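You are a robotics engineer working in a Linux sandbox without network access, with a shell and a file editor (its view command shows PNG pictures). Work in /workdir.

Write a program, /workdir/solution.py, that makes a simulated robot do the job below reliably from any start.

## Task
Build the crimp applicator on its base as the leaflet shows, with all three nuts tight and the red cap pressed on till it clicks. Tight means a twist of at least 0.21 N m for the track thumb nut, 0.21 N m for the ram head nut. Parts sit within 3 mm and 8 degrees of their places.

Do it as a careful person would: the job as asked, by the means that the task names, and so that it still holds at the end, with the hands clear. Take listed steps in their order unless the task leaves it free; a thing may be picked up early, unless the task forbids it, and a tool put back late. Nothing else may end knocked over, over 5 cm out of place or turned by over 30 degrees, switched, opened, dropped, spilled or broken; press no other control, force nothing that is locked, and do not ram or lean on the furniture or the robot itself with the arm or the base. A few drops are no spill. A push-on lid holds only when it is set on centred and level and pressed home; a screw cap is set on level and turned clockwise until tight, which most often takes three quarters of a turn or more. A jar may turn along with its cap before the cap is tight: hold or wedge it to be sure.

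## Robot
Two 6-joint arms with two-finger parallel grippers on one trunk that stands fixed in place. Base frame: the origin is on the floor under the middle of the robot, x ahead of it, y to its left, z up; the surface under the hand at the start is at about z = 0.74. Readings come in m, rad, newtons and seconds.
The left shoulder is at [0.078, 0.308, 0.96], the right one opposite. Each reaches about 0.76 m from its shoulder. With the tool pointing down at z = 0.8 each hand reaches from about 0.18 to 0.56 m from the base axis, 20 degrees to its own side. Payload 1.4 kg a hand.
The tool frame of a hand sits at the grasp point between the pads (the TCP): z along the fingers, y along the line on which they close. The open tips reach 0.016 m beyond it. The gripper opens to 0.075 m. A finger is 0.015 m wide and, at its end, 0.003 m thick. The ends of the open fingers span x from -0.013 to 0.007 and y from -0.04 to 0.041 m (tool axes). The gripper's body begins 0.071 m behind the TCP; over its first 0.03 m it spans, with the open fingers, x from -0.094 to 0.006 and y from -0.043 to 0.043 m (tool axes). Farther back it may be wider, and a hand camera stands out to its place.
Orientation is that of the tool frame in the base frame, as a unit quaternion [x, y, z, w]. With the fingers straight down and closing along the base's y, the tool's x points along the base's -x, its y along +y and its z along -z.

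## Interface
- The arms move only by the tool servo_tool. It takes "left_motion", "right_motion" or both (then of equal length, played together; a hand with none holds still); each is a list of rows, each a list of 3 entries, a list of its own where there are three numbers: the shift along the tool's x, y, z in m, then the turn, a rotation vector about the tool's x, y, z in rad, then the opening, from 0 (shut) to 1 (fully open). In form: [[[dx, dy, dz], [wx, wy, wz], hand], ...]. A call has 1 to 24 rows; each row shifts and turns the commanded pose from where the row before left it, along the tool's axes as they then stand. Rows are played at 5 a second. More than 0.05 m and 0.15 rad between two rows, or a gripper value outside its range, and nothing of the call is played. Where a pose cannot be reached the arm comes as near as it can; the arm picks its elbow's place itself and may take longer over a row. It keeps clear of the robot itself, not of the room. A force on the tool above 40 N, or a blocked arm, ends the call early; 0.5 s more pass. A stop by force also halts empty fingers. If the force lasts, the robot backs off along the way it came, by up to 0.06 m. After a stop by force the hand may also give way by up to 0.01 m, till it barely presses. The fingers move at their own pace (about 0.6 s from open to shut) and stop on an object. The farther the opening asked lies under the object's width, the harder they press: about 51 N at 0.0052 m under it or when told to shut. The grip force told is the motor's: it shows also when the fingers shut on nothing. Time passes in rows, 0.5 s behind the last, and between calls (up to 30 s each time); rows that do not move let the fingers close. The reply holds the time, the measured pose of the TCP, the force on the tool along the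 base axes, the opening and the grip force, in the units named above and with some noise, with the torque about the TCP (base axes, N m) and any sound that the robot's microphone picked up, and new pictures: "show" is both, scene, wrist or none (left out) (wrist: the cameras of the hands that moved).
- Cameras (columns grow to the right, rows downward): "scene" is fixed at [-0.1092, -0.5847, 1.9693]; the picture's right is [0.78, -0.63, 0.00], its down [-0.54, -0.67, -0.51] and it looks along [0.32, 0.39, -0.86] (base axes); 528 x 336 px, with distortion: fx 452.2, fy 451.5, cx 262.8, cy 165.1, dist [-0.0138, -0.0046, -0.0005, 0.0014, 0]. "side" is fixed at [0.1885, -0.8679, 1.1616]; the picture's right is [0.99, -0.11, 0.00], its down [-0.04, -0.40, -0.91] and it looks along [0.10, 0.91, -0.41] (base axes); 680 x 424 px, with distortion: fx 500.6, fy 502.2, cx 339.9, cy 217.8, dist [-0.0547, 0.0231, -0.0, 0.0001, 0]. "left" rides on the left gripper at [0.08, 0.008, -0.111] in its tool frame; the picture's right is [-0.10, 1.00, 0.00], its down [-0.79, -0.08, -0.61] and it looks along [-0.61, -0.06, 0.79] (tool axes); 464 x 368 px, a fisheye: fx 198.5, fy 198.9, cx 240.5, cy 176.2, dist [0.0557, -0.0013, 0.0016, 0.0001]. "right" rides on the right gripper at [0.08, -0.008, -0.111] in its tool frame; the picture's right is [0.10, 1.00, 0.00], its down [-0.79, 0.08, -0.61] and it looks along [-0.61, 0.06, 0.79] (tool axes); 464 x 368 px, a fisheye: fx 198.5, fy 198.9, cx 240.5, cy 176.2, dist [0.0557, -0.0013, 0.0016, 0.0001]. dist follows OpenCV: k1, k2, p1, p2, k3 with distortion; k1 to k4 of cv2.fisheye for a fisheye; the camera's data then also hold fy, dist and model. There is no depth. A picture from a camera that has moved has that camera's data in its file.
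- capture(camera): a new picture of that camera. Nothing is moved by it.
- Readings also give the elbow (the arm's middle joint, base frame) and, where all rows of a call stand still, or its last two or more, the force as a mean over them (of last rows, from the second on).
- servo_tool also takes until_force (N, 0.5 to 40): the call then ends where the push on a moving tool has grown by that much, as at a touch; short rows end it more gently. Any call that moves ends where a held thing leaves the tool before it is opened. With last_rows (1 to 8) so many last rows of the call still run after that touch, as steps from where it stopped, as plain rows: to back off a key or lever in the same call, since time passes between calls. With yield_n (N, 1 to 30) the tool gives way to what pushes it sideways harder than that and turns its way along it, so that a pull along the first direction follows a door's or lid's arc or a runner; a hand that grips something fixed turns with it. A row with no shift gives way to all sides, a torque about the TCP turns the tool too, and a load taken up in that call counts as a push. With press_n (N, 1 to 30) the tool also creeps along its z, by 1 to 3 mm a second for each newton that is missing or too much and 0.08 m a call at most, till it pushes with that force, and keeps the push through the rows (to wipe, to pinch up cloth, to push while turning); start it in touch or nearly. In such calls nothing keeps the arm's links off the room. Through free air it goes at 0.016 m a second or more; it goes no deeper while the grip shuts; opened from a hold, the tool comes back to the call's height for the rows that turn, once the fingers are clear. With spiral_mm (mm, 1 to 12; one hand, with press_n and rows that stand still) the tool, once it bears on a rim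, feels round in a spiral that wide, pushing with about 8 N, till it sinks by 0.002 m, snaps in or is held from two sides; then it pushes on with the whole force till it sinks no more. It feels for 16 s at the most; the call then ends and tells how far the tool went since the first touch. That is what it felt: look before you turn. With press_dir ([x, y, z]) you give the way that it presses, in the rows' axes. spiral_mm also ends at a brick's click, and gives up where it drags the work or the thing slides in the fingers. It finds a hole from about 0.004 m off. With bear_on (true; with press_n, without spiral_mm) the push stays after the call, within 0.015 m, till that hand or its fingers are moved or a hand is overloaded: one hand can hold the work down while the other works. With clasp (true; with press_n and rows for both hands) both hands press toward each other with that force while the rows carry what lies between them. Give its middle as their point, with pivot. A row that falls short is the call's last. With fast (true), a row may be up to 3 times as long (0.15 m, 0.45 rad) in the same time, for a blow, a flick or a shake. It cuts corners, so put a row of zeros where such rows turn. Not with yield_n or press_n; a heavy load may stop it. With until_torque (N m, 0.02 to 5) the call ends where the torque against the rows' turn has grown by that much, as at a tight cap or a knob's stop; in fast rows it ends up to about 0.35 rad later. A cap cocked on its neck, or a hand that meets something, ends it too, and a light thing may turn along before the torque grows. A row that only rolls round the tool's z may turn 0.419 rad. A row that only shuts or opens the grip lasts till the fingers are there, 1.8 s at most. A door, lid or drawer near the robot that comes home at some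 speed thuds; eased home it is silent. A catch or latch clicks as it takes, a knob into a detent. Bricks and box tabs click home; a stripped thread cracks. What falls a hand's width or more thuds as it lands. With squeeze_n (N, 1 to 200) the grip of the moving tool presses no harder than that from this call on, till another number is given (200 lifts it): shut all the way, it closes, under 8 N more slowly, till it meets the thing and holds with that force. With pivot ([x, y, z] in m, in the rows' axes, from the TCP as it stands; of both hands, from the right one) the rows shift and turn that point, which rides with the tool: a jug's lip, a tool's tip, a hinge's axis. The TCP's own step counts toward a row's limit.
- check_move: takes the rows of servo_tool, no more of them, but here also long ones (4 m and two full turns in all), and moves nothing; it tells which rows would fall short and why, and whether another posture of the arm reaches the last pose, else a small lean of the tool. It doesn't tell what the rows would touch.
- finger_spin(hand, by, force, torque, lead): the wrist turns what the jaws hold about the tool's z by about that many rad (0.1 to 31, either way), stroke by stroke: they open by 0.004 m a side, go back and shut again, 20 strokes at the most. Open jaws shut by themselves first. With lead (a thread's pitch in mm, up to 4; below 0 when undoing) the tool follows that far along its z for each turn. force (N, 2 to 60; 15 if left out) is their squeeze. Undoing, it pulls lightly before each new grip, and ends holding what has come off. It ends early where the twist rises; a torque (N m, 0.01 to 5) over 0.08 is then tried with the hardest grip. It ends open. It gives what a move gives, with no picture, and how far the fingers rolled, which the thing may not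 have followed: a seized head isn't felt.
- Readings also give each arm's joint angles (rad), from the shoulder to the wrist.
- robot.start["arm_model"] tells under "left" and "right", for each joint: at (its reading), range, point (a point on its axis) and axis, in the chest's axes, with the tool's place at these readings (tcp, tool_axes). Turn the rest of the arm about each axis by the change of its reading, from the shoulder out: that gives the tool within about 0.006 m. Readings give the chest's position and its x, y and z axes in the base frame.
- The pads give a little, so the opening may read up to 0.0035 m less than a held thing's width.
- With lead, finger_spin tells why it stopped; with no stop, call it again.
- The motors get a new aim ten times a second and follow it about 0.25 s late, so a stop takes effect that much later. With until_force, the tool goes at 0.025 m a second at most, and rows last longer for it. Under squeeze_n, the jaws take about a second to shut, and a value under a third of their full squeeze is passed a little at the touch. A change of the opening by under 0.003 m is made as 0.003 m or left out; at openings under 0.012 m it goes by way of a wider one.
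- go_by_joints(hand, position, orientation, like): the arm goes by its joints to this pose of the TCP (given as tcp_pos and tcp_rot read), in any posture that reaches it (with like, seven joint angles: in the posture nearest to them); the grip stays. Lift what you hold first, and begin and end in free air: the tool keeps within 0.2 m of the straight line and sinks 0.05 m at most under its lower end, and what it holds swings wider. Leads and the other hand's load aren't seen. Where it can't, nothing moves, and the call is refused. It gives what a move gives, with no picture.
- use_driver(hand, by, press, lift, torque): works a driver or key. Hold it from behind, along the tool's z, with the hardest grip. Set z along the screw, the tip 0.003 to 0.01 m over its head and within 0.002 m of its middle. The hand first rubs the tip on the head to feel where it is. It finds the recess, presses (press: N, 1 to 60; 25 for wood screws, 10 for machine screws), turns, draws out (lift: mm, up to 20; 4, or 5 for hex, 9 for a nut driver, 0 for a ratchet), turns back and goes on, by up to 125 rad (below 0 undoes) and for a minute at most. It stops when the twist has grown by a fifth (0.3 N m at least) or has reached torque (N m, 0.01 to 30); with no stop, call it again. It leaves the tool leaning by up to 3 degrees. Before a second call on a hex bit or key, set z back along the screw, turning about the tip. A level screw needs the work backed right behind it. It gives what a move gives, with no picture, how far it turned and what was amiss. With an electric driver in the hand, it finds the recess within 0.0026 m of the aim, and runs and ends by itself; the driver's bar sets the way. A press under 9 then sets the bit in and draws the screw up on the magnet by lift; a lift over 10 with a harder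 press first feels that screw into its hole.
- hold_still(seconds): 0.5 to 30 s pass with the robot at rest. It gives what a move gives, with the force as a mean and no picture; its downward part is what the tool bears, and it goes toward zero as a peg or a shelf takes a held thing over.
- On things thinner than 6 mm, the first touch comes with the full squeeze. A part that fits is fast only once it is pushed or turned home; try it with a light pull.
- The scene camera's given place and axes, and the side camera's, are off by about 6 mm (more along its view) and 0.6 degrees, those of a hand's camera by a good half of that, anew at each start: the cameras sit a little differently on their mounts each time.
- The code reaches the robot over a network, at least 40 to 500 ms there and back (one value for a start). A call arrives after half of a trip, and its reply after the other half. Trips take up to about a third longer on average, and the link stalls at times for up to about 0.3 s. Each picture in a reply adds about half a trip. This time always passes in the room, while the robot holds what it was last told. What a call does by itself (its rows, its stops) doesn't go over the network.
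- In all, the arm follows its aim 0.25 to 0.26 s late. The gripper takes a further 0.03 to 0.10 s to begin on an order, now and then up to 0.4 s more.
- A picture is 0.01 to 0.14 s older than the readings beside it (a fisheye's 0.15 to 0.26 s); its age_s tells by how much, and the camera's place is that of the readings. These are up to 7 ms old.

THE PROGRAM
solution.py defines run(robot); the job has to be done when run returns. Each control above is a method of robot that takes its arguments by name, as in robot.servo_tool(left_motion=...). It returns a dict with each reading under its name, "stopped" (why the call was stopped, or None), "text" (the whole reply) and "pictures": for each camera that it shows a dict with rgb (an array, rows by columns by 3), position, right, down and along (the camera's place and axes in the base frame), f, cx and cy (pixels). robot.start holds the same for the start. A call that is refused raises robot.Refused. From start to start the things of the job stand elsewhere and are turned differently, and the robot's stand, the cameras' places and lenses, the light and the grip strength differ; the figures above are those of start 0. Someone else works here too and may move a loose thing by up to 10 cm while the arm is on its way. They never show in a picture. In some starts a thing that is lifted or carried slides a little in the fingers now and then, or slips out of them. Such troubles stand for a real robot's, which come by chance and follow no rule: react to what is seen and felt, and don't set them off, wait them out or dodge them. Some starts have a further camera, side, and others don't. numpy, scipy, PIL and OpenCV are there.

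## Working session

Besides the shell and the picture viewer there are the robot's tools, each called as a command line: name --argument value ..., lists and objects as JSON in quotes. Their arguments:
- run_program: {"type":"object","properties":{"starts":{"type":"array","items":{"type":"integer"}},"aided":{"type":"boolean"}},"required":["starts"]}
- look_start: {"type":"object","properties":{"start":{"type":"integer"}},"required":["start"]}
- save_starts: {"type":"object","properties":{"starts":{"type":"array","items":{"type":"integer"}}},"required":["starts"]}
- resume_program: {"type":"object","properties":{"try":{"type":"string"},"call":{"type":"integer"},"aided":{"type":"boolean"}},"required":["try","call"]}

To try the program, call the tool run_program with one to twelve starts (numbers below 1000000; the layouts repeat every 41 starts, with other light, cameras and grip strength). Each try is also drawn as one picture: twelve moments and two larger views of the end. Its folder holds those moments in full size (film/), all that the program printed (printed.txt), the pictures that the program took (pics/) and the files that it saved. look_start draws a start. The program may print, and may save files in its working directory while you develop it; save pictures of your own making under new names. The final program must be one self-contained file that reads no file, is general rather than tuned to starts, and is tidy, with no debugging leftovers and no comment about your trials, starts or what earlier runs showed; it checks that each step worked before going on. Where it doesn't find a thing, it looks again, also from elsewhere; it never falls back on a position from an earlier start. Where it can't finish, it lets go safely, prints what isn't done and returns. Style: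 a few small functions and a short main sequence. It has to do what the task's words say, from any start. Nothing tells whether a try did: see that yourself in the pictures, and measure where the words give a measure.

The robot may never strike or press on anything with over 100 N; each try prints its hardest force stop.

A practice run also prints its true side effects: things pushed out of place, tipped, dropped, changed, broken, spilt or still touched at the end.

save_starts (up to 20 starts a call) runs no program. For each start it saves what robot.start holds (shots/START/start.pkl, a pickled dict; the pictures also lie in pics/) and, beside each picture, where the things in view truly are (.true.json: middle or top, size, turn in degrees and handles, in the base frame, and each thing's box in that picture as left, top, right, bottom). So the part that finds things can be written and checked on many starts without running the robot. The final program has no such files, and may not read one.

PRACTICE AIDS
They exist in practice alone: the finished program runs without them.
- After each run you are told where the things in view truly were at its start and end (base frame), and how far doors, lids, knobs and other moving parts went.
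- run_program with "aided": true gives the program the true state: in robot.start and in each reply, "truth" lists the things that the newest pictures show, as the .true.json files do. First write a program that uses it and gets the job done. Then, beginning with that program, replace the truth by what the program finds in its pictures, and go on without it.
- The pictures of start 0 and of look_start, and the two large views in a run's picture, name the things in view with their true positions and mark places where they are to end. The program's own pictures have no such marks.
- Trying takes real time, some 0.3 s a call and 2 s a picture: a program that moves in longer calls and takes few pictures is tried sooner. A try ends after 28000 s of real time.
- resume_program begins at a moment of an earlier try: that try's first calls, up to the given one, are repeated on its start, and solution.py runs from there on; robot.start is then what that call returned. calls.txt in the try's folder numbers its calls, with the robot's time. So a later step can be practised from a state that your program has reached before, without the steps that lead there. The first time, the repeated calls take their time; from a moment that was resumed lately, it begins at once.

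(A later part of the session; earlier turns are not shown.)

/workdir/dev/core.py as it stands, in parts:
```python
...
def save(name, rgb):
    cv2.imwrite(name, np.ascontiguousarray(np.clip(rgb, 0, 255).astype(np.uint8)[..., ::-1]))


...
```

View /workdir/runs/071_start274/film.png

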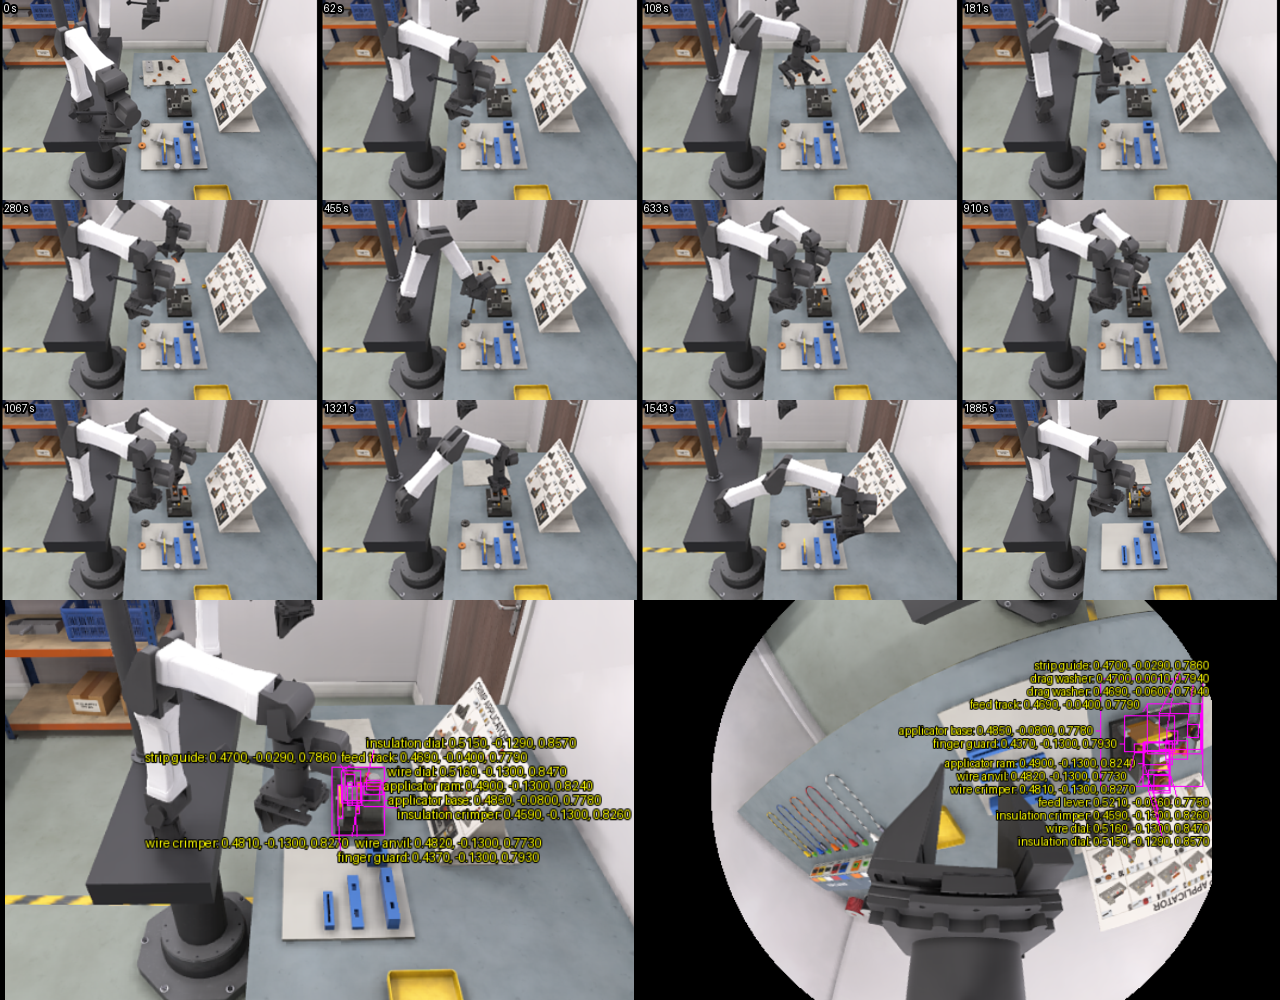

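View /workdir/v/ends_071_0.png

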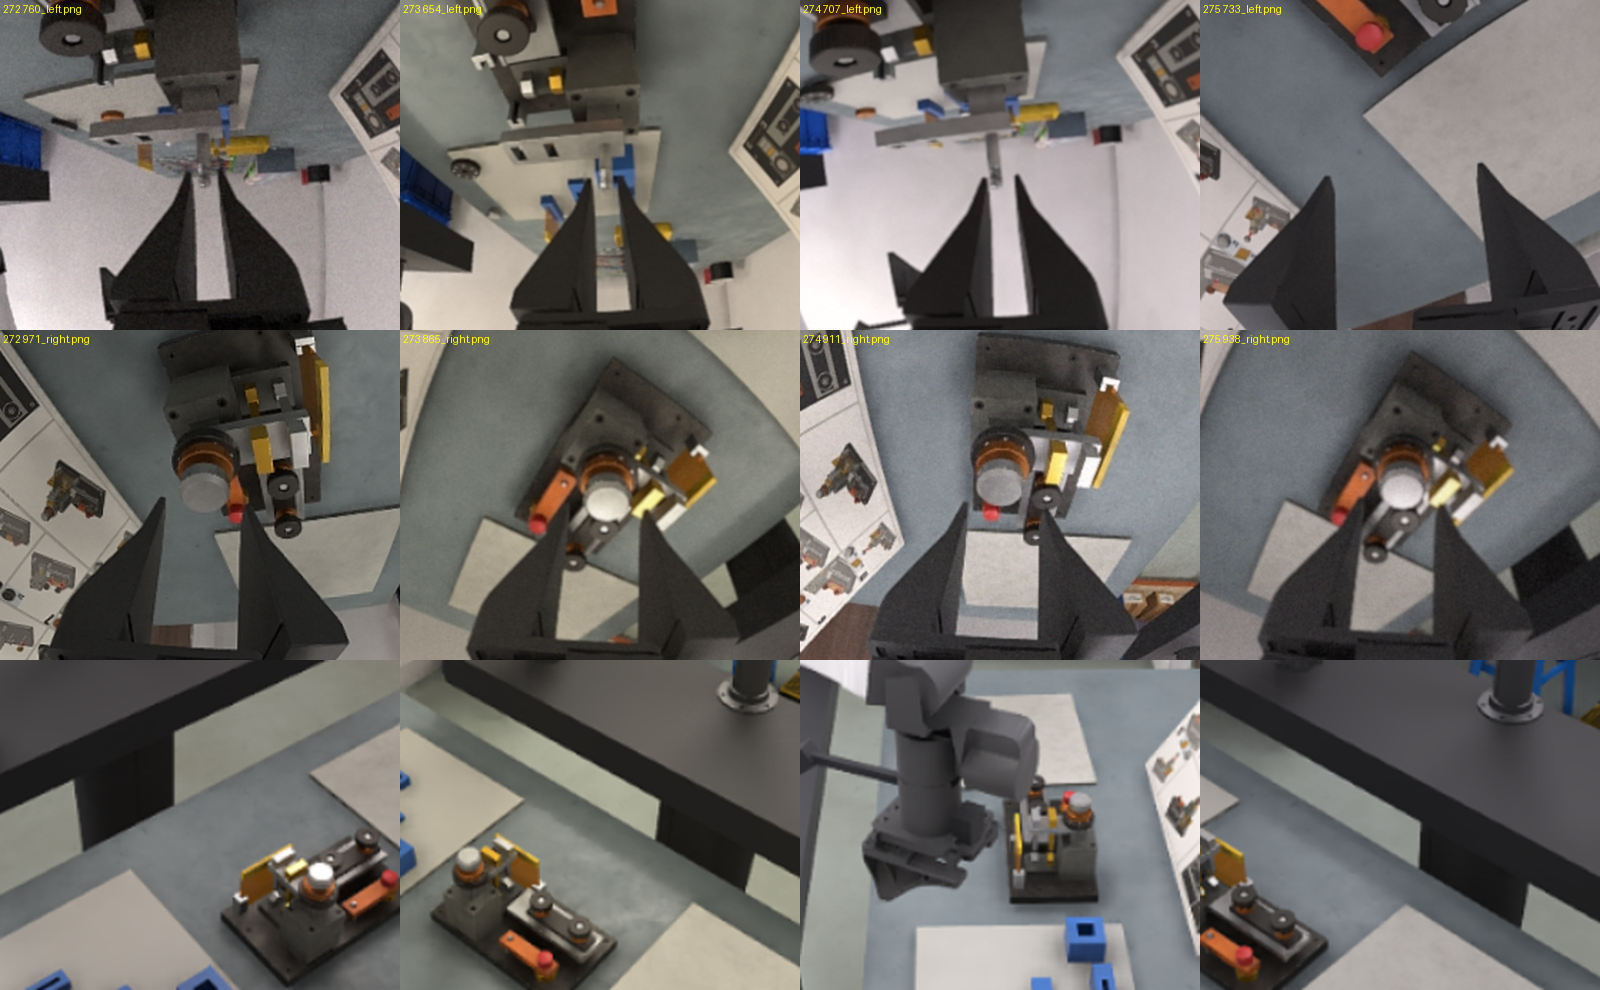

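View /workdir/v/ends_071_1.png

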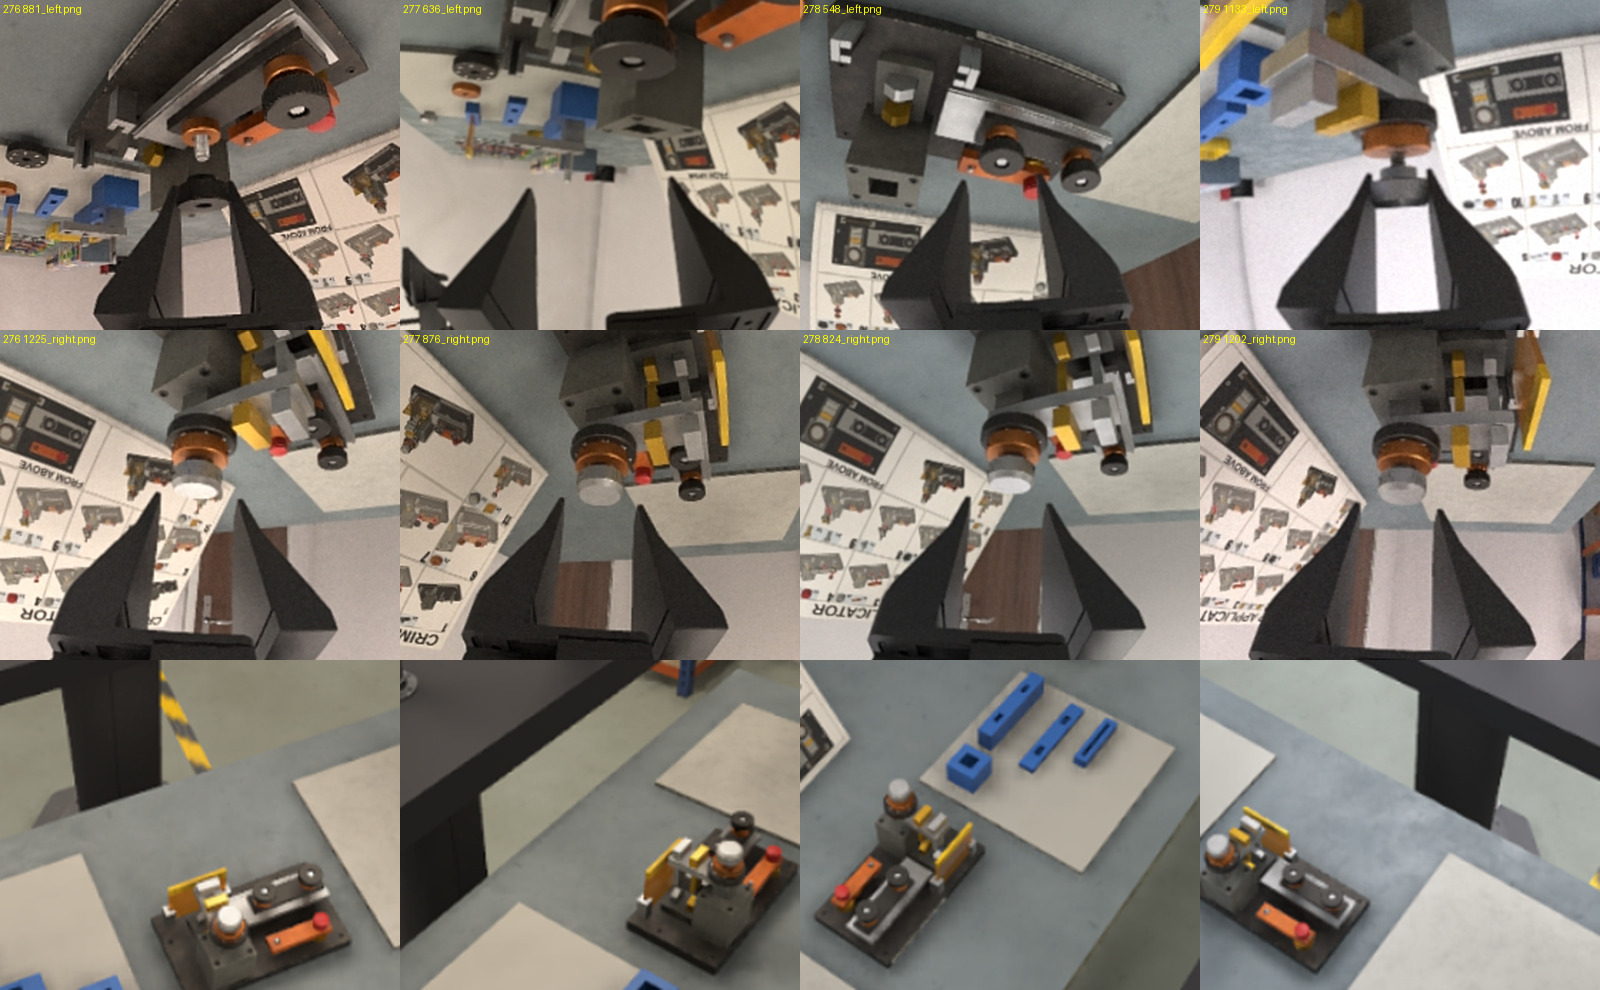

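View /workdir/v/ends_071_2.png

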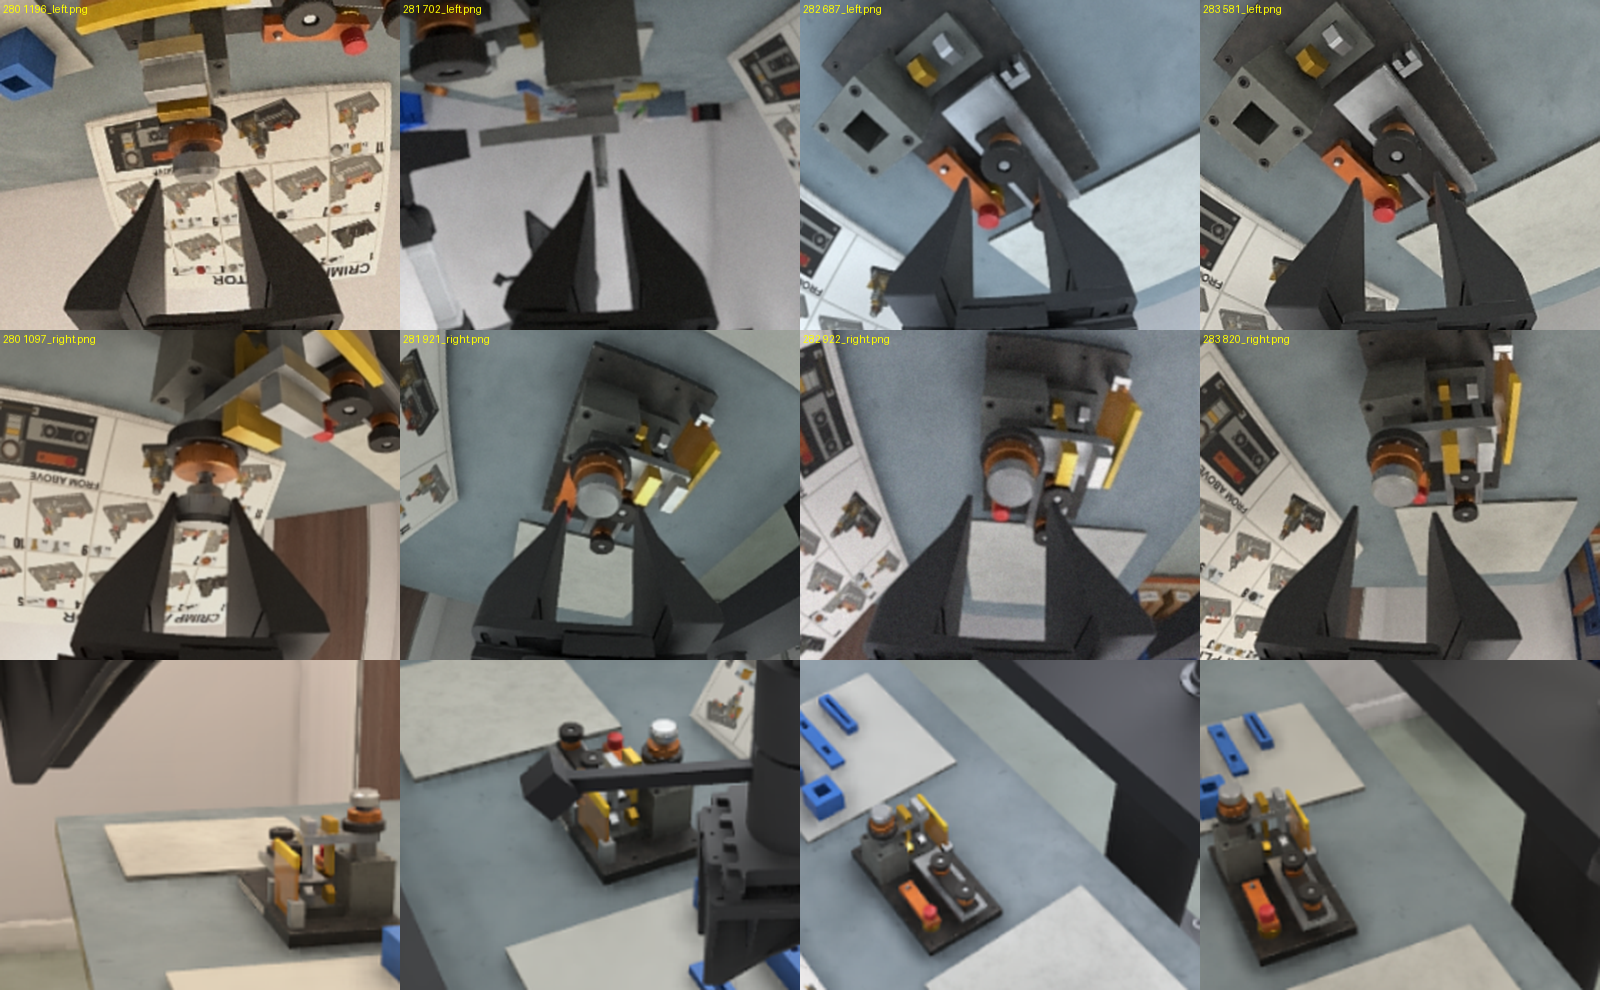

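```bash
cd /workdir && cp solution.py final_v2.py && rm -rf src_bak_071 && cp -r src src_bak_071 && wc -l src/* && cat src/m_mounting.py
```

```text
   266 src/a_geometry.py
   227 src/b_models.py
   101 src/c_hand.py
   203 src/d_vision.py
   306 src/e_arm.py
   210 src/f_calibrate.py
   112 src/g_bench.py
   249 src/h_finding.py
   244 src/i_planning.py
   261 src/j_looking.py
    75 src/k_dragging.py
   136 src/l_handling.py
   265 src/m_mounting.py
   104 src/n_screwing.py
   107 src/p_job.py
    14 src/z_run.py
  2880 total


# ---------------------------------------------------------------- setting a held part on its pins or in its slot

CATCH, SCATTER = 1.1 * MM, 0.8 * MM
LEANING_DEPTH = 6.9  # a leaning lever this far down has caught both its pins, and settles when let go of
RAM_SAG = shift(TOWER[0] * MM, 0, 55 * MM) @ turn("y", -0.9 * DEG) @ shift(-TOWER[0] * MM, 0, -55 * MM)
WIND_UP = FRICTION * np.array([-2.5, -2.5, -0.5, 1, 1, 0])[:, None]


def stud_base(bench, step, view):
    """The base's pose as the view has it; for the parts that go on the ram, as the ram tells it, which has some play."""
    base = bench.see_base(view)
    if step.entry < RAM_TOP:
        return base
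    others = [(shape, base @ inverse(bench.base) @ at) for shape, at in bench.applicator(RAM_STEP)]
    base = base @ RAM_SAG
    found = fit(RAM.shape, base @ RAM_STEP.seat, [view], spread((0.4, 0.4, 0.3), (0.5, 0.5, 1.3)), others)
    note("  ram", round(found.support, 2), found.count, mmdeg(gap(found.at, base @ RAM_STEP.seat)))
    return found.at @ inverse(RAM_STEP.seat) if found.support > 0.3 else base


class Mounting:
    """A held part on its way into its place. Heights are those of its underside over the table, in mm."""

    def __init__(self, bench, arm, step, spin):
        self.bench, self.arm, self.step, self.spin, self.part = bench, arm, step, spin, arm.load
        self.base, self.belief, self.landings = bench.base, np.ones(700), []

    def hand_for(self, height, offset=(0, 0, 0)):
        over = shift(offset[0], offset[1], (height - self.step.place[2]) * MM) @ self.step.seat @ turn("z", offset[2])
        return self.base @ over @ self.spin @ inverse(self.part.in_hand)

    @property
    def pose(self):
        return inverse(self.base @ self.step.seat) @ self.arm.hand @ self.part.in_hand @ inverse(self.spin)

    @property
    def height(self):
        return self.pose[2, 3] / MM + self.step.place[2]

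    @property
    def offset(self):
        return np.r_[self.pose[:2, 3], heading(self.pose)]

    def measure(self):
        """Finds the base and the held part in one picture, so that the arm's own errors drop out."""
        arm, view = self.arm, self.arm.look()
        self.base = stud_base(self.bench, self.step, view)
        others = [(shape, self.base @ inverse(self.bench.base) @ at) for shape, at in self.bench.applicator()]
        fit_held(arm, view, others)
        show(view, self.part.shape, arm.hand @ self.part.in_hand, [(BASE, self.base)])
        held_truth(arm, self.base)

    def peck(self, offset, force=4.0):
        """Brings every joint to its angle from the same side, then lowers the part by the shoulder alone."""
        arm, goal = self.arm, self.hand_for(self.step.entry, offset)
        joints = arm.reach(goal)
        joints = arm.reach(goal @ inverse(arm.hand_at(joints, 1.0)) @ arm.hand_at(joints))
        aim = arm.aim_for(joints)
        lower = aim + SHOULDER * (FRICTION[1] + np.array([-0.5, 0, 0.4])[:, None] * DEG)
        press = lower[-1] + arm.strain(joints, -force * UP)
        if not arm.send([*(aim - 0.7 * DEG * SHOULDER + WIND_UP), *lower, press], rest=1):
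            raise Trouble("the part met something hard")
        arm.pass_through(joints - DEG)
        arm.read(arm.reply)

    @property
    def leans(self):
        return self.spin[2, 2] ** 2 < 0.995

    @property
    def depth(self):
        return self.step.entry - self.height

    @property
    def is_astray(self):
        return norm(self.offset[:2]) > 7.5 * MM

    @property
    def is_home(self):
        return self.height < self.step.place[2] + 2.5

    def seen_depth(self):
        """How far the part is in by the camera, which the arm's give does not deceive."""
        base = self.base
        with contextlib.suppress(Surprise):
            self.measure()
        depth, self.base = self.depth, base
        note("  depth by camera %.1f" % depth)
        return depth

    def is_in(self):
        """Whether the part has found its hole. A nut sinks only as far as the thread's beginning."""
        if self.part.kind not in NUTS:
            return self.depth >= 6.5 or (self.depth > 2 and self.seen_depth() > 2.8)
        dropped = len(self.landings) > 0 and self.depth > max(np.median(self.landings), -2.5) + 3.3
        return dropped or (self.depth > 2.4 and self.seen_depth() > 2.3)

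    def enter(self):
        """Pecks where the hole is likeliest to be, given the pecks that failed, till the part sinks in."""
        span = 0 if self.part.kind.is_round else self.step.span * MM
        ray = self.base[:3, :3].T @ (self.arm.hand @ self.arm.mount)[:3, 2]
        rng = np.random.default_rng(0)
        errors = np.vstack([np.diag([0.6 * MM, 0.6 * MM, 0.6 * DEG * (span > 0)]), 1.3 * MM * ray * [1, 1, 0]])
        holes = rng.normal(size=(len(self.belief), 4)) @ errors * rng.choice([1, 1, 2.2], (len(self.belief), 1))

        def chance(aims, blur):
            apart = aims[..., None, :] - holes
            miss = np.hypot(np.abs(apart[..., 0]) + np.abs(apart[..., 2]) * span, apart[..., 1])
            return 0.9 / (1 + np.exp(np.minimum((miss - CATCH) / blur, 50)))

        self.belief, drift = np.sqrt(self.belief), np.zeros(3)
        for count in range(1, 9):
            aim = holes[(chance(holes, 0.6 * SCATTER) @ self.belief).argmax()]
            self.peck(aim - drift)
            note("  peck aim", aim / (MM, MM, DEG), "got", self.offset / (MM, MM, DEG), "h %.1f" % (self.height - self.step.entry), "F", self.arm.force)
            if self.is_in() or self.height > self.step.entry + 6:
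                return self.height < self.step.entry and not self.is_astray
            miss = self.offset - aim
            self.landings.append(self.depth)
            drift += miss * (0.8 if norm(miss[:2]) > 3 * MM else 1 / (count + 1))
            self.belief *= 1 - chance(self.offset, 0.25 * MM)
        return False

    def sink(self, height, offset, force=4.0, shake=0):
        goal = self.hand_for(max(height, self.step.place[2]), offset)
        path = self.arm.straight(self.hand_for(self.height, offset), goal, 3 * MM)
        if not shake:
            self.arm.follow(path, free=False, rest=0)
        self.arm.bear(path[-1], -force * UP, shake)
        note("  lower", self.offset / (MM, MM, DEG), "h %.1f" % (self.height - self.step.place[2]), "F", self.arm.force)

    def lower(self):
        """Takes the part down its pins or slot, shaking it past what it catches on. Tells if it got well in."""
        entry, seat, offset = self.step.entry, self.step.place[2], self.offset
        for shake in (0, 1):
            if self.depth < 9:
                self.sink(entry - 12, offset, shake=shake)
        if self.depth < 9 and self.seen_depth() < 5.5:
            return False
        if not self.is_home:
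            self.sink(seat, offset)
        for shake, share in ((1, 0), (2, -0.5)):
            if not self.is_home and not self.is_astray:
                height = self.height
                self.arm.glide(self.hand_for(min(height + 4, entry - 6), share * offset), free=False, rest=0)
                self.sink(height - 6 * shake, share * offset, 4.0 + 2 * shake, shake)
                if not self.is_home and self.height < height - 4:
                    self.sink(seat, share * offset)
        return True

    def press_home(self):
        """Pushes ever harder till the part is heard to snap on."""
        for force in (5, 8, 11, 15, 19, 24):
            if "snap" not in self.arm.heard:
                self.arm.bear(self.arm.reach(self.hand_for(self.step.place[2], self.offset)), -force * UP)
                note("  press", force, self.offset / (MM, MM, DEG), "h %.1f" % (self.height - self.step.place[2]), "F", self.arm.force)
        if "snap" not in self.arm.heard:
            raise Trouble(f"the {self.part.kind.name} does not click")

    def come_over(self):
        """Brings the part over its place, by way of a look from above all that stands on the base."""
        arm, hover = self.arm, self.step.entry + HOVER
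        rise = max(carry(at, shape.vertices)[:, 2].max() for shape, at in self.bench.applicator()) - TABLE_Z - hover * MM
        self.bench.call_on(arm)
        if rise > 0:
            arm.travel(arm.exits(arm.reach(self.hand_for(hover)))[int(rise > 0.02)], self.bench.obstacles(arm))
            self.measure()
        arm.travel(arm.joints_for(self.hand_for(hover)), self.bench.obstacles(arm))

    def go_up(self):
        with contextlib.suppress(Trouble):
            self.arm.glide(raised(self.arm.hand, (self.step.entry + HOVER - self.height) * MM), pace=5 * MM, free=False)

    def go_in(self, last_try):
        """Puts the part in from over its place. Tells whether it can be let go of."""
        self.part.tries += 1
        self.measure()
        if norm(self.offset[:2]) > 25 * MM:
            raise Surprise(f"the {self.part.kind.name} is not over its place")
        if not self.enter():
            return False
        if self.part.kind is CAP:
            self.press_home()
        if self.part.kind in (CAP, *NUTS):
            return True
        if not self.lower() or self.is_astray:
            return False
        enough = LEANING_DEPTH if self.leans else self.step.entry - self.step.place[2] - 3
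        return self.is_home or self.seen_depth() > (min(8.5, enough) if last_try else enough)

    def run(self):
        """Puts the part in and lets go of it. Tells whether it was felt to reach its seat."""
        self.arm.heard = ""
        self.come_over()
        try:
            for attempt in range(3):
                if attempt:
                    self.go_up()
                    self.arm.glide(self.hand_for(self.step.entry + HOVER), pace=5 * MM)
                if self.go_in(attempt == 2):
                    break
            else:
                raise Trouble(f"the {self.part.kind.name} does not go in")
        except Trouble:
            self.go_up()
            raise
        felt_home = self.is_home
        self.bench.seated.append(self.step)
        self.bench.turns = 0.0
        let_go(self.arm, LEAVING_SLACK)
        return felt_home


def shows_slot(view, base, step):
    """Whether the view shows those edges of the ram that a part in this step's seat would hide."""
    ram = base @ RAM_STEP.seat
    points, tangents = view.visible(RAM.shape, ram)
    points, tangents = carry(ram, points), tangents @ ram[:3, :3].T
    behind = hidden(view.eye, points, placed_planes([(step.kind.shape, base @ step.seat)]), 1 * MM)
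    note("  slot", behind.sum(), behind.any() and view.agreement(points[behind], tangents[behind]).mean().round(2))
    return behind.sum() > 8 and view.agreement(points[behind], tangents[behind]).mean() > 0.55


def seat_fits(bench, step, view, rise):
    """The part's fits in the view: so far over its seat, and at steps higher up on its pins or in its slot."""
    base = stud_base(bench, step, view)
    seat, doubt = raised(base @ step.seat, rise), spread((0.4, 0.4, 0.8), 1.5)
    others = [(shape, base @ inverse(bench.base) @ at) for shape, at in bench.applicator(step)]
    fits = [fit(step.kind.shape, raised(seat, height * MM), [view], doubt, others, (3, 2, 2, 1.5, 1.5))
            for height in (0, *np.arange(5, step.entry - step.place[2] + 4, 2.5))]
    if step.entry == RAM_TOP and shows_slot(view, base, step):
        fits[0].likeness = 0
    note("  seat", fits[0].count, mmdeg(gap(fits[0].at, seat)), "like %.2f" % fits[0].likeness, np.array([each.support for each in fits]))
    show(view, step.kind.shape, fits[0].at)
    return fits


def unseat(bench, step, at):
    bench.seated.remove(step)
    bench.loose.append(Part(step.kind, at, 0.3, level=False, fell=at))


def check_seat(bench, arm, step, felt_home, rise=0.0):
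    """Makes sure by the camera that the part sits in its place; if it does not, it counts as loose again."""
    centre, views, fits = step.kind.centre(bench.base @ step.seat), [], []
    for number in range(4):
        views.append(look_at(arm, bench, centre, [view.eye for view in views], step) if number else arm.look())
        with contextlib.suppress(Surprise):
            row = seat_fits(bench, step, views[-1], rise)
            if is_end_for_end(step.kind, row[0].at, views[-1], bench.applicator(step)):
                unseat(bench, step, row[0].at @ HALVES[1])
                raise Trouble(f"the {step.kind.name} is on end for end")
            if row[0].count > 15:
                fits.append(row)
                low, *highs = np.mean([[each.support * (each.count > 15) for each in row] for row in fits], 0)
                if low > (max(0.25, max(highs) - 0.08) if felt_home else max(0.3, *highs)) and row[0].likeness > 0.35:
                    return
    if not fits:
        raise Surprise("the base is not where it was")
    caught = max(highs) > max(low + (0.15 if felt_home else 0.05), 0.28)
    if caught or np.mean([row[0].likeness for row in fits]) < (0.22 if felt_home else 0.35):
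        unseat(bench, step, fits[-1][1 + np.argmax(highs)].at)
        raise (Trouble if caught else Surprise)(f"the {step.kind.name} is not in its seat")
```

```bash
cd /workdir && cat src/p_job.py src/z_run.py; head -c 1500 runs/071_start280/calls.txt
```

```text
# ---------------------------------------------------------------- the job

ATTEMPTS = 14


def fetch(bench, step, attempt):
    """Takes the step's part, setting it down and taking it anew as needed. Returns the arm and the part's spin."""
    for handled in range(6):
        parts = sorted((part for part in bench.loose if part.kind is step.kind and part.merit), key=lambda part: -part.merit)
        if not parts:
            raise Surprise(f"the {step.kind.name} is not to be seen")
        part = next((part for part in parts if part.is_perched), parts[attempt // 2 % len(parts)])
        examine(bench, part, attempt + handled)
        off_seat = np.abs(gap(part.at @ part.kind.alike, bench.base @ step.seat) / spread(2.5, 8)).max(-1).min()
        if off_seat < 1 and attempt < 6 and step.kind not in (CAP, *NUTS):
            bench.loose.remove(part)
            bench.seated.append(step)
            raise Trouble(f"the {step.kind.name} has dropped into its seat")
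        if make_way(bench, part):
            continue
        move = plan(bench, part, step, whim=min(attempt // 2, 3))
        take(bench, part, move, attempt)
        if move.stopover is None:
            return move.arm, move.spin
        set_down(bench, move.arm, move.stopover)
    raise Trouble(f"the {step.kind.name} does not come to lie as it should")


def notice_drops(bench):
    """Counts a part that has left the fingers as loose again, and notes where it came down if that was on the applicator."""
    for arm in bench.arms:
        if arm.load and arm.width < 2 * MM:
            part, arm.load, bench.stale = arm.load, None, True
            fall = raised(arm.hand @ part.in_hand, -np.arange(0, 0.4, 2 * MM))
            landings = fall[clearance(part.shape, fall, bench.applicator()) < MM]
            part.fell = landings[0] if len(landings) else None
            part.at, part.merit = (on_table(arm.hand), 0) if part.fell is None else (part.fell, 0.3)
            part.level, part.rivals = False, ()
            bench.loose.append(part)


def spin_anew(bench, arm, step):
    """The spin with which a part that is still held can be tried again, or None if it has to be taken anew."""
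    arm.load.tries += 1
    with contextlib.suppress(Trouble):
        if bench.stale:
            bench.find_base(arm)
            fit_held(arm, arm.look(), [], swing=5)
        for spins in step.leanings[:, None] @ step.kind.alike:
            best = handiest(bench, arm, raised(bench.base @ step.seat, 2 * MM) @ spins, LEAVING_SLACK, step.descent)
            if best is not None and arm.load.tries < (8 if step.kind.is_tall else 4):
                return spins[best]
    return None


def put_in(bench, step, attempt):
    """Brings the step's part into its place from wherever it is. Returns the arm, and whether it felt the seat."""
    arm = next((arm for arm in bench.arms if arm.load), None)
    spin = spin_anew(bench, arm, step) if arm else None
    if spin is None:
        notice_drops(bench)
        if arm and arm.load:
            set_aside(bench, arm)
        if bench.stale:
            bench.find_base(bench.arms[0])
            survey(bench)
        arm, spin = fetch(bench, step, attempt)
    return arm, Mounting(bench, arm, step, spin).run()


def carry_out(bench, step):
    """Does one line of the leaflet, and tries again after whatever goes wrong."""
    for arm in bench.arms:
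        arm.setbacks = []
    for attempt in range(ATTEMPTS):
        note("STEP", STEPS.index(step), step.kind.name, "attempt", attempt)
        try:
            if step not in bench.seated:
                arm, felt_home = put_in(bench, step, attempt)
            else:
                arm, felt_home = bench.arms[step.place[1] < 0], False
                bench.find_base(arm)
                if step.kind in NUTS:
                    check_seat(bench, arm, step, True, PITCH * max(THREAD_TURNS - bench.turns, 0))
            if step.kind in NUTS:
                arm, felt_home = Screwing(bench, step, attempt).run(), True
            return check_seat(bench, arm, step, felt_home)
        except MISHAPS as trouble:
            note("TROUBLE", trouble, "" if isinstance(trouble, Trouble) else __import__("traceback").format_exc())
            print(f"{step.kind.name}: {trouble}")
            bench.stale |= isinstance(trouble, Surprise) or attempt % 3 == 2
            for arm in bench.arms:
                arm.setbacks.append(arm.errand)
            notice_drops(bench)
    raise Trouble(f"gave up on the {step.kind.name}")


def leave(bench):
    """Puts down what a hand still holds and takes both hands clear."""
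    for arm in 3 * bench.arms:
        with contextlib.suppress(*MISHAPS):
            if arm.load:
                set_aside(bench, arm)
        with contextlib.suppress(*MISHAPS):
            park(arm, bench.obstacles(arm))


def run(robot):
    arms, bench, to_do = [Arm(robot, "left"), Arm(robot, "right")], None, list(STEPS)
    try:
        bench = Bench(arms, calibrate(arms))
        while to_do:
            carry_out(bench, to_do[0])
            to_do.pop(0)
        print("The applicator is built: the cap has clicked and the three nuts are tight.")
    except Trouble as trouble:
        print(f"Stopped, as {trouble}. Not done: {', '.join(step.kind.name for step in to_do)}.")
    if bench:
        leave(bench)
1 0.9 s go_by_joints
2 2.9 s servo_tool
3 3.9 s go_by_joints
4 6.8 s servo_tool
5 10.8 s servo_tool
6 11.7 s servo_tool
7 21.2 s servo_tool
8 22.2 s servo_tool
9 25.5 s servo_tool
10 26.5 s servo_tool
11 28.4 s go_by_joints
12 31.8 s servo_tool
13 32.8 s servo_tool
14 38.4 s servo_tool
15 39.3 s servo_tool
16 42.2 s servo_tool
17 43.1 s servo_tool
18 46.1 s servo_tool
19 47.0 s servo_tool
20 48.4 s go_by_joints
21 51.1 s servo_tool
22 52.1 s servo_tool
23 55.4 s servo_tool
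24 56.4 s servo_tool
25 59.7 s servo_tool
26 60.7 s servo_tool
27 66.6 s servo_tool
28 70.6 s servo_tool
29 71.5 s servo_tool
30 81.2 s servo_tool
31 82.2 s servo_tool
32 85.4 s servo_tool
33 86.4 s servo_tool
34 88.6 s go_by_joints
35 90.9 s servo_tool
36 91.9 s servo_tool
37 94.9 s servo_tool
38 95.9 s servo_tool
39 99.4 s servo_tool
40 100.4 s servo_tool
41 104.2 s servo_tool
42 105.2 s servo_tool
43 106.8 s go_by_joints
44 109.7 s servo_tool
45 110.7 s servo_tool
46 113.8 s servo_tool
47 114.7 s servo_tool
48 120.9 s servo_tool
49 122.9 s servo_tool
50 123.8 s servo_tool
51 125.4 s go_by_joints
52 131.0 s servo_tool
53 131.9 s go_by_joints
54 136.1 s servo_tool
55 137.1 s servo_tool
56 144.0 s servo_tool
57 148.5 s servo_tool
58 149.4 s servo_tool
59 154.6 s servo_tool
60 155.6 s servo_tool
61 156.6 s go_by_joints
62 159.4 s servo_tool
63 160.4 s servo_tool
64 163.3 s servo_tool
65 164.2 s servo_tool
66 166.5 s servo_tool
67 167.5 s servo_tool
68 171.2 s servo_tool
69 172.1 s servo_tool
70 173.2 s go_by
```

```bash
cd /workdir && ls runs/071_start280/pics | grep -v json | sort -n | awk -F_ '{printf "%s ", $0}' | fold -w 200 | head -30; ls runs/071_start280/film; cat src/l_handling.py; grep -n "CAP" src/*.py
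```

```text
000_left.png 000_right.png 000_scene.png 000_side.png 007_left.png 010_left.png 012_left.png 017_left.png 020_left.png 022_left.png 025_left.png 029_left.png 031_left.png 034_left.png 038_right.png 04
1_right.png 043_right.png 047_right.png 050_right.png 053_right.png 055_right.png 059_right.png 062_right.png 066_right.png 072_left.png 076_left.png 079_left.png 082_left.png 085_left.png 087_left.pn
g 089_left.png 095_left.png 097_left.png 101_right.png 103_right.png 105_right.png 109_right.png 111_right.png 113_right.png 116_right.png 120_right.png 123_right.png 126_right.png 129_right.png 133_l
eft.png 136_left.png 138_left.png 142_left.png 146_left.png 149_left.png 153_left.png 158_left.png 163_left.png 165_left.png 171_left.png 176_right.png 179_right.png 185_right.png 189_right.png 195_ri
ght.png 197_right.png 201_right.png 205_right.png 208_right.png 211_right.png 215_right.png 220_right.png 222_right.png 226_right.png 232_left.png 234_left.png 237_left.png 242_left.png 247_left.png 2
49_left.png 258_left.png 261_left.png 264_left.png 266_left.png 270_left.png 274_left.png 279_left.png 286_left.png 289_left.png 291_left.png 294_left.png 298_left.png 304_left.png 310_left.png 313_le
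ft.png 317_left.png 320_left.png 328_left.png 332_left.png 335_left.png 339_left.png 344_left.png 352_left.png 355_left.png 358_left.png 363_left.png 369_left.png 371_left.png 382_left.png 384_left.pn
g 388_left.png 394_left.png 401_left.png 403_left.png 407_left.png 411_left.png 415_left.png 417_left.png 419_left.png 421_left.png 431_left.png 433_left.png 436_left.png 447_left.png 448_left.png 450
_left.png 457_left.png 460_left.png 462_left.png 464_left.png 467_left.png 469_left.png 472_left.png 475_left.png 478_right.png 480_right.png 482_right.png 486_right.png 488_right.png 490_right.png 49
2_right.png 496_left.png 499_left.png 504_left.png 510_left.png 514_left.png 516_left.png 528_left.png 539_left.png 552_left.png 558_left.png 562_left.png 566_left.png 570_left.png 575_left.png 577_le
ft.png 589_left.png 600_left.png 614_left.png 621_left.png 623_left.png 626_left.png 633_left.png 637_left.png 645_right.png 647_right.png 650_right.png 654_right.png 659_right.png 661_right.png 667_r
ight.png 673_left.png 676_left.png 679_left.png 685_left.png 689_left.png 695_left.png 699_left.png 702_left.png 705_left.png 709_left.png 713_left.png 719_left.png 723_left.png 726_left.png 730_left.
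png 734_left.png 740_left.png 746_left.png 749_left.png 752_left.png 756_left.png 760_left.png 765_left.png 769_left.png 773_left.png 775_left.png 780_left.png 784_left.png 788_left.png 790_left.png 7
94_left.png 844_left.png 846_left.png 848_left.png 852_left.png 858_left.png 862_left.png 870_left.png 924_left.png 927_right.png 929_right.png 932_right.png 936_right.png 940_right.png 946_right.png 
949_right.png 951_right.png 955_right.png 959_right.png 963_right.png 965_right.png 971_right.png 974_right.png 976_right.png 979_right.png 984_right.png 988_right.png 990_right.png 997_right.png 1000
_right.png 1002_right.png 1006_left.png 1012_left.png 1016_left.png 1022_left.png 1026_right.png 1030_right.png 1034_left.png 1040_left.png 1044_left.png 1050_left.png 1054_right.png 1057_right.png 10
61_right.png 1066_right.png 1070_right.png 1072_right.png 1078_right.png 1081_right.png 1083_right.png 1086_right.png 1090_right.png 1095_right.png 1097_right.png 1103_left.png 1196_left.png 00_0s.png
01_56s.png
02_144s.png
03_241s.png
04_381s.png
05_586s.png
06_905s.png
07_1117s.png
08_1376s.png
09_1698s.png
10_2201s.png
11_2626s.png


# ---------------------------------------------------------------- taking parts and setting them down

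STAND_OFF = 32 * MM
TOUCH = 9.0


def fit_held(arm, view, others, swing=1.0):
    """Measures where the held part is in the hand; it may have slid or swung between the pads."""
    part, pads, error = arm.load, arm.hand @ shift(z=FINGER_TIP - 4 * MM), close_error(arm.load.kind, 0.15)
    swing = max(swing, 1 if part.kind.size < 0.065 else 3)

    def fit_near(in_hand, millimetres, degrees, tries):
        at = arm.hand @ in_hand
        return best_fit(part.shape, at, [view], swayed(at, pads, spread(millimetres, degrees)), others, tries, error)

    found = fit_near(part.as_taken, (1.5, 0.4, 0.7), (0.7, swing, 0.7), 3)
    if np.abs(gap(part.in_hand, part.as_taken) / spread(1, 2)).max() > 1:
        last = fit_near(part.in_hand, (1.5, 0.4, 0.7), (0.7, swing, 0.7), 3)
        found = last if last.merit > 1.05 * found.merit else found
    if found.support < 0.42 or part.tries > 1:
        search = ((7, 0.5, 7), (1, 5, 1.5), 40) if part.tries > 1 else ((4, 0.5, 3), (1, 7, 1.5), 16)
        slid = fit_near(part.in_hand, *search)
        note("  slid?", "%.2f/%.2f %.2f/%.2f" % (found.support, found.likeness, slid.support, slid.likeness), mmdeg(gap(inverse(arm.hand) @ slid.at, part.in_hand)))
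        found = slid if slid.merit > max(1.2 * found.merit + 0.05, 0.9) and slid.count > found.count / 2 else found
    note("  held", round(found.support, 2), "like %.2f" % found.likeness, found.count, mmdeg(gap(inverse(arm.hand) @ found.at, part.in_hand)))
    if found.merit > 0.65 and found.count > 15:
        part.in_hand = inverse(arm.hand) @ found.at


def stand_off(bench, arm, hand, width):
    """Brings the hand to where it can go straight on to the pose, and returns the camera's view from there."""
    bench.call_on(arm)
    joints = arm.joints_for(hand @ shift(z=-STAND_OFF))
    joints = joints if arm.room(joints) > 0 else arm.exits(arm.reach(hand))[0]
    roomy = (wide for wide in (0.045, 0.032) if wide > width and arm.bulk(joints[None], bench.things(), wide)[0] > 7 * MM)
    arm.travel(joints, bench.obstacles(arm), next(roomy, width))
    return arm.look()


def pinch(arm, goal, width, slack):
    """From the stand-off: goes to the pose and shuts the fingers on something of that width."""
    try:
        arm.glide(goal @ shift(z=-0.022), grip=(width + slack) / OPENING, rest=1)
        for number in range(3):
            droop = arm.droop
            arm.glide(goal, pace=3.5 * MM, rest=1 + (number == 0))
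            miss = gap(inverse(goal) @ arm.hand, np.eye(4))
            note("   reach", mmdeg(miss), arm.force)
            if arm.force[2] > TOUCH and arm.hand[2, 3] > goal[2, 3] + MM:
                arm.droop = droop
                arm.glide(raised(goal, arm.hand[2, 3] - goal[2, 3] + 1.5 * MM), free=False, rest=1)
                note("   touched", mmdeg(gap(inverse(goal) @ arm.hand, np.eye(4))), arm.force)
                break
            if norm(miss[:3] * [1, 0.6, 1]) < 1.7 * MM:
                break
        arm.open_to(0, rest=1)
        note("  shut", mmdeg(gap(inverse(goal) @ arm.hand, np.eye(4))), "width %.1f of %.1f" % (arm.width / MM, width / MM))
        if not -3.5 * MM < arm.width - width < 2 * MM:
            raise Trouble("the fingers missed their hold")
    except Trouble:
        withdraw(arm, max(width + slack, arm.width + 4 * MM))
        raise


def take(bench, part, move, attempt):
    arm, lift = move.arm, bench.lift(part)
    view = stand_off(bench, arm, part.at @ move.hold, move.width + move.slack)
    if len(view.visible(part.shape, part.at, bench.things(part))[0]) > WELL_SEEN / 4:
        found = seen_again(bench, part, view)
        if found.merit < max(0.65 - 0.04 * attempt, 0.4):
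            bench.misses += [] if part.sure else [(part.kind, part.centre)]
            raise Trouble(f"the {part.kind.name} is not under the hand")
        part.at = found.at
    goal = part.at @ move.hold
    pinch(arm, goal, move.width, move.slack)
    slip = gap(inverse(arm.hand) @ goal, np.eye(4)) * [1, 0, 1, 0, 1, 0]
    part.in_hand = part.as_taken = nudged(np.eye(4), slip) @ inverse(move.hold)
    bench.loose.remove(part)
    arm.load, part.fell, part.tries = part, None, 0
    view = arm.look()
    fit_held(arm, view, bench.things(), 1 if part.level else 4)
    show(view, part.shape, arm.hand @ part.in_hand)
    start = arm.hand
    arm.glide(raised(start, lift + 6 * MM), pace=8 * MM, free=False, rest=1)
    note("  lifted", mmdeg(gap(arm.hand, start)), arm.force, "w %.1f" % (arm.width / MM))
    if is_end_for_end(part.kind, start @ part.in_hand, view, bench.things()):
        part.at, part.in_hand, part.as_taken = (at @ HALVES[1] for at in (part.at, part.in_hand, part.as_taken))
        raise Trouble(f"the {part.kind.name} is held end for end")


def withdraw(arm, width):
    """Opens the fingers to the width and draws them back."""
    for _ in range(3):
        if arm.width < min(width, OPENING) - 2.5 * MM:
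            arm.open_to(width, rest=1)
    arm.load = None
    try:
        path = arm.straight(arm.hand, arm.hand @ shift(z=-STAND_OFF), 8 * MM)
    except Trouble:
        path = arm.between(arm.joints, arm.exits(arm.joints)[0], 8 * MM)
    arm.follow(path, width / OPENING, free=False, rest=0)


def let_go(arm, slack):
    """Eases off, opens the fingers by the slack and draws them back."""
    width = arm.width + 1 * MM + slack
    arm.send([arm.joints + arm.droop] * 2, [arm.grip, width / OPENING], rest=0)
    arm.read(arm.reply)
    withdraw(arm, width)


def set_down(bench, arm, at):
    part = arm.load
    part.at = at
    arm.travel(arm.joints_for(raised(at, bench.lift(part)) @ inverse(part.in_hand)), bench.obstacles(arm))
    view = arm.look()
    fit_held(arm, view, [])
    show(view, part.shape, arm.hand @ part.in_hand)
    goal = at @ inverse(part.in_hand)
    arm.glide(goal, pace=4 * MM, free=False, rest=0)
    arm.bear(arm.reach(goal), -2.0 * UP)
    note("  set down", mmdeg(gap(arm.hand, goal)), arm.force)
    part.at = pose(gap(arm.hand, goal)[:3] * [1, 1, 0]) @ at
    bench.loose.append(part)
    let_go(arm, TAKING_SLACK)


def set_aside(bench, arm):
    """Puts the held part on a free spot, or else back where it was."""
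    part = arm.load
    rests = part.kind.resting(np.zeros(3), np.array(part.kind.rests))
    poses = products(pose(free_spots(bench, part)), ROUND, rests, part.kind.alike[::2])
    best = handiest(bench, arm, poses, TAKING_SLACK, 30 * MM) if len(poses) else None
    set_down(bench, arm, part.at if best is None else poses[best])
src/b_models.py:177:CAP = Kind("red cap", Shape().rod(0, 0, 8.9, (0.3, 12.8), "red").circle(0, 0, 3.9, 0.3), ROUND, (UPRIGHT, ON_FACE),
src/b_models.py:181:LEFT_KINDS = (BUSH, LEVER, SPACER, CAP, TRACK, GUIDE, WASHER, THUMB_NUT)
src/b_models.py:221:         Step(CAP, (*PIVOT, 40), PIVOT_TOP), Step(TRACK, (-15, 50, 34), STUD_TOP, 30),
src/j_looking.py:144:        if kind is CAP and found.at[2, 2] < -0.7:  # with its hole up it has all the edges of an upright one, and more
src/m_mounting.py:184:        if self.part.kind is CAP:
src/m_mounting.py:186:        if self.part.kind in (CAP, *NUTS):
src/p_job.py:17:        if off_seat < 1 and attempt < 6 and step.kind not in (CAP, *NUTS):
```

```bash
cd /workdir && cat > dev/sheet71.py <<'E'
import sys
from PIL import Image, ImageDraw
d, out, *names = sys.argv[1:]
cols = 5
rows = (len(names) + cols - 1) // cols
sheet = Image.new("RGB", (cols * 340, rows * 280))
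for i, n in enumerate(names):
    import glob
    p = glob.glob(f"{d}/pics/{int(n):03d}_*.png")[0]
    im = Image.open(p).convert("RGB").crop((125, 60, 355, 249)).resize((340, 280), Image.LANCZOS)
    ImageDraw.Draw(im).text((3, 3), p.split("/")[-1], fill="yellow")
    sheet.paste(im, (340 * (i % cols), 280 * (i // cols)))
sheet.save(out)
E
python dev/sheet71.py runs/071_start280 v/cap280.png 411 415 417 419 421 431 433 436 447 448 450 457 460 462 464 510 514 516 528 539 552 570 575 577 589
```

```text
(no output)
```

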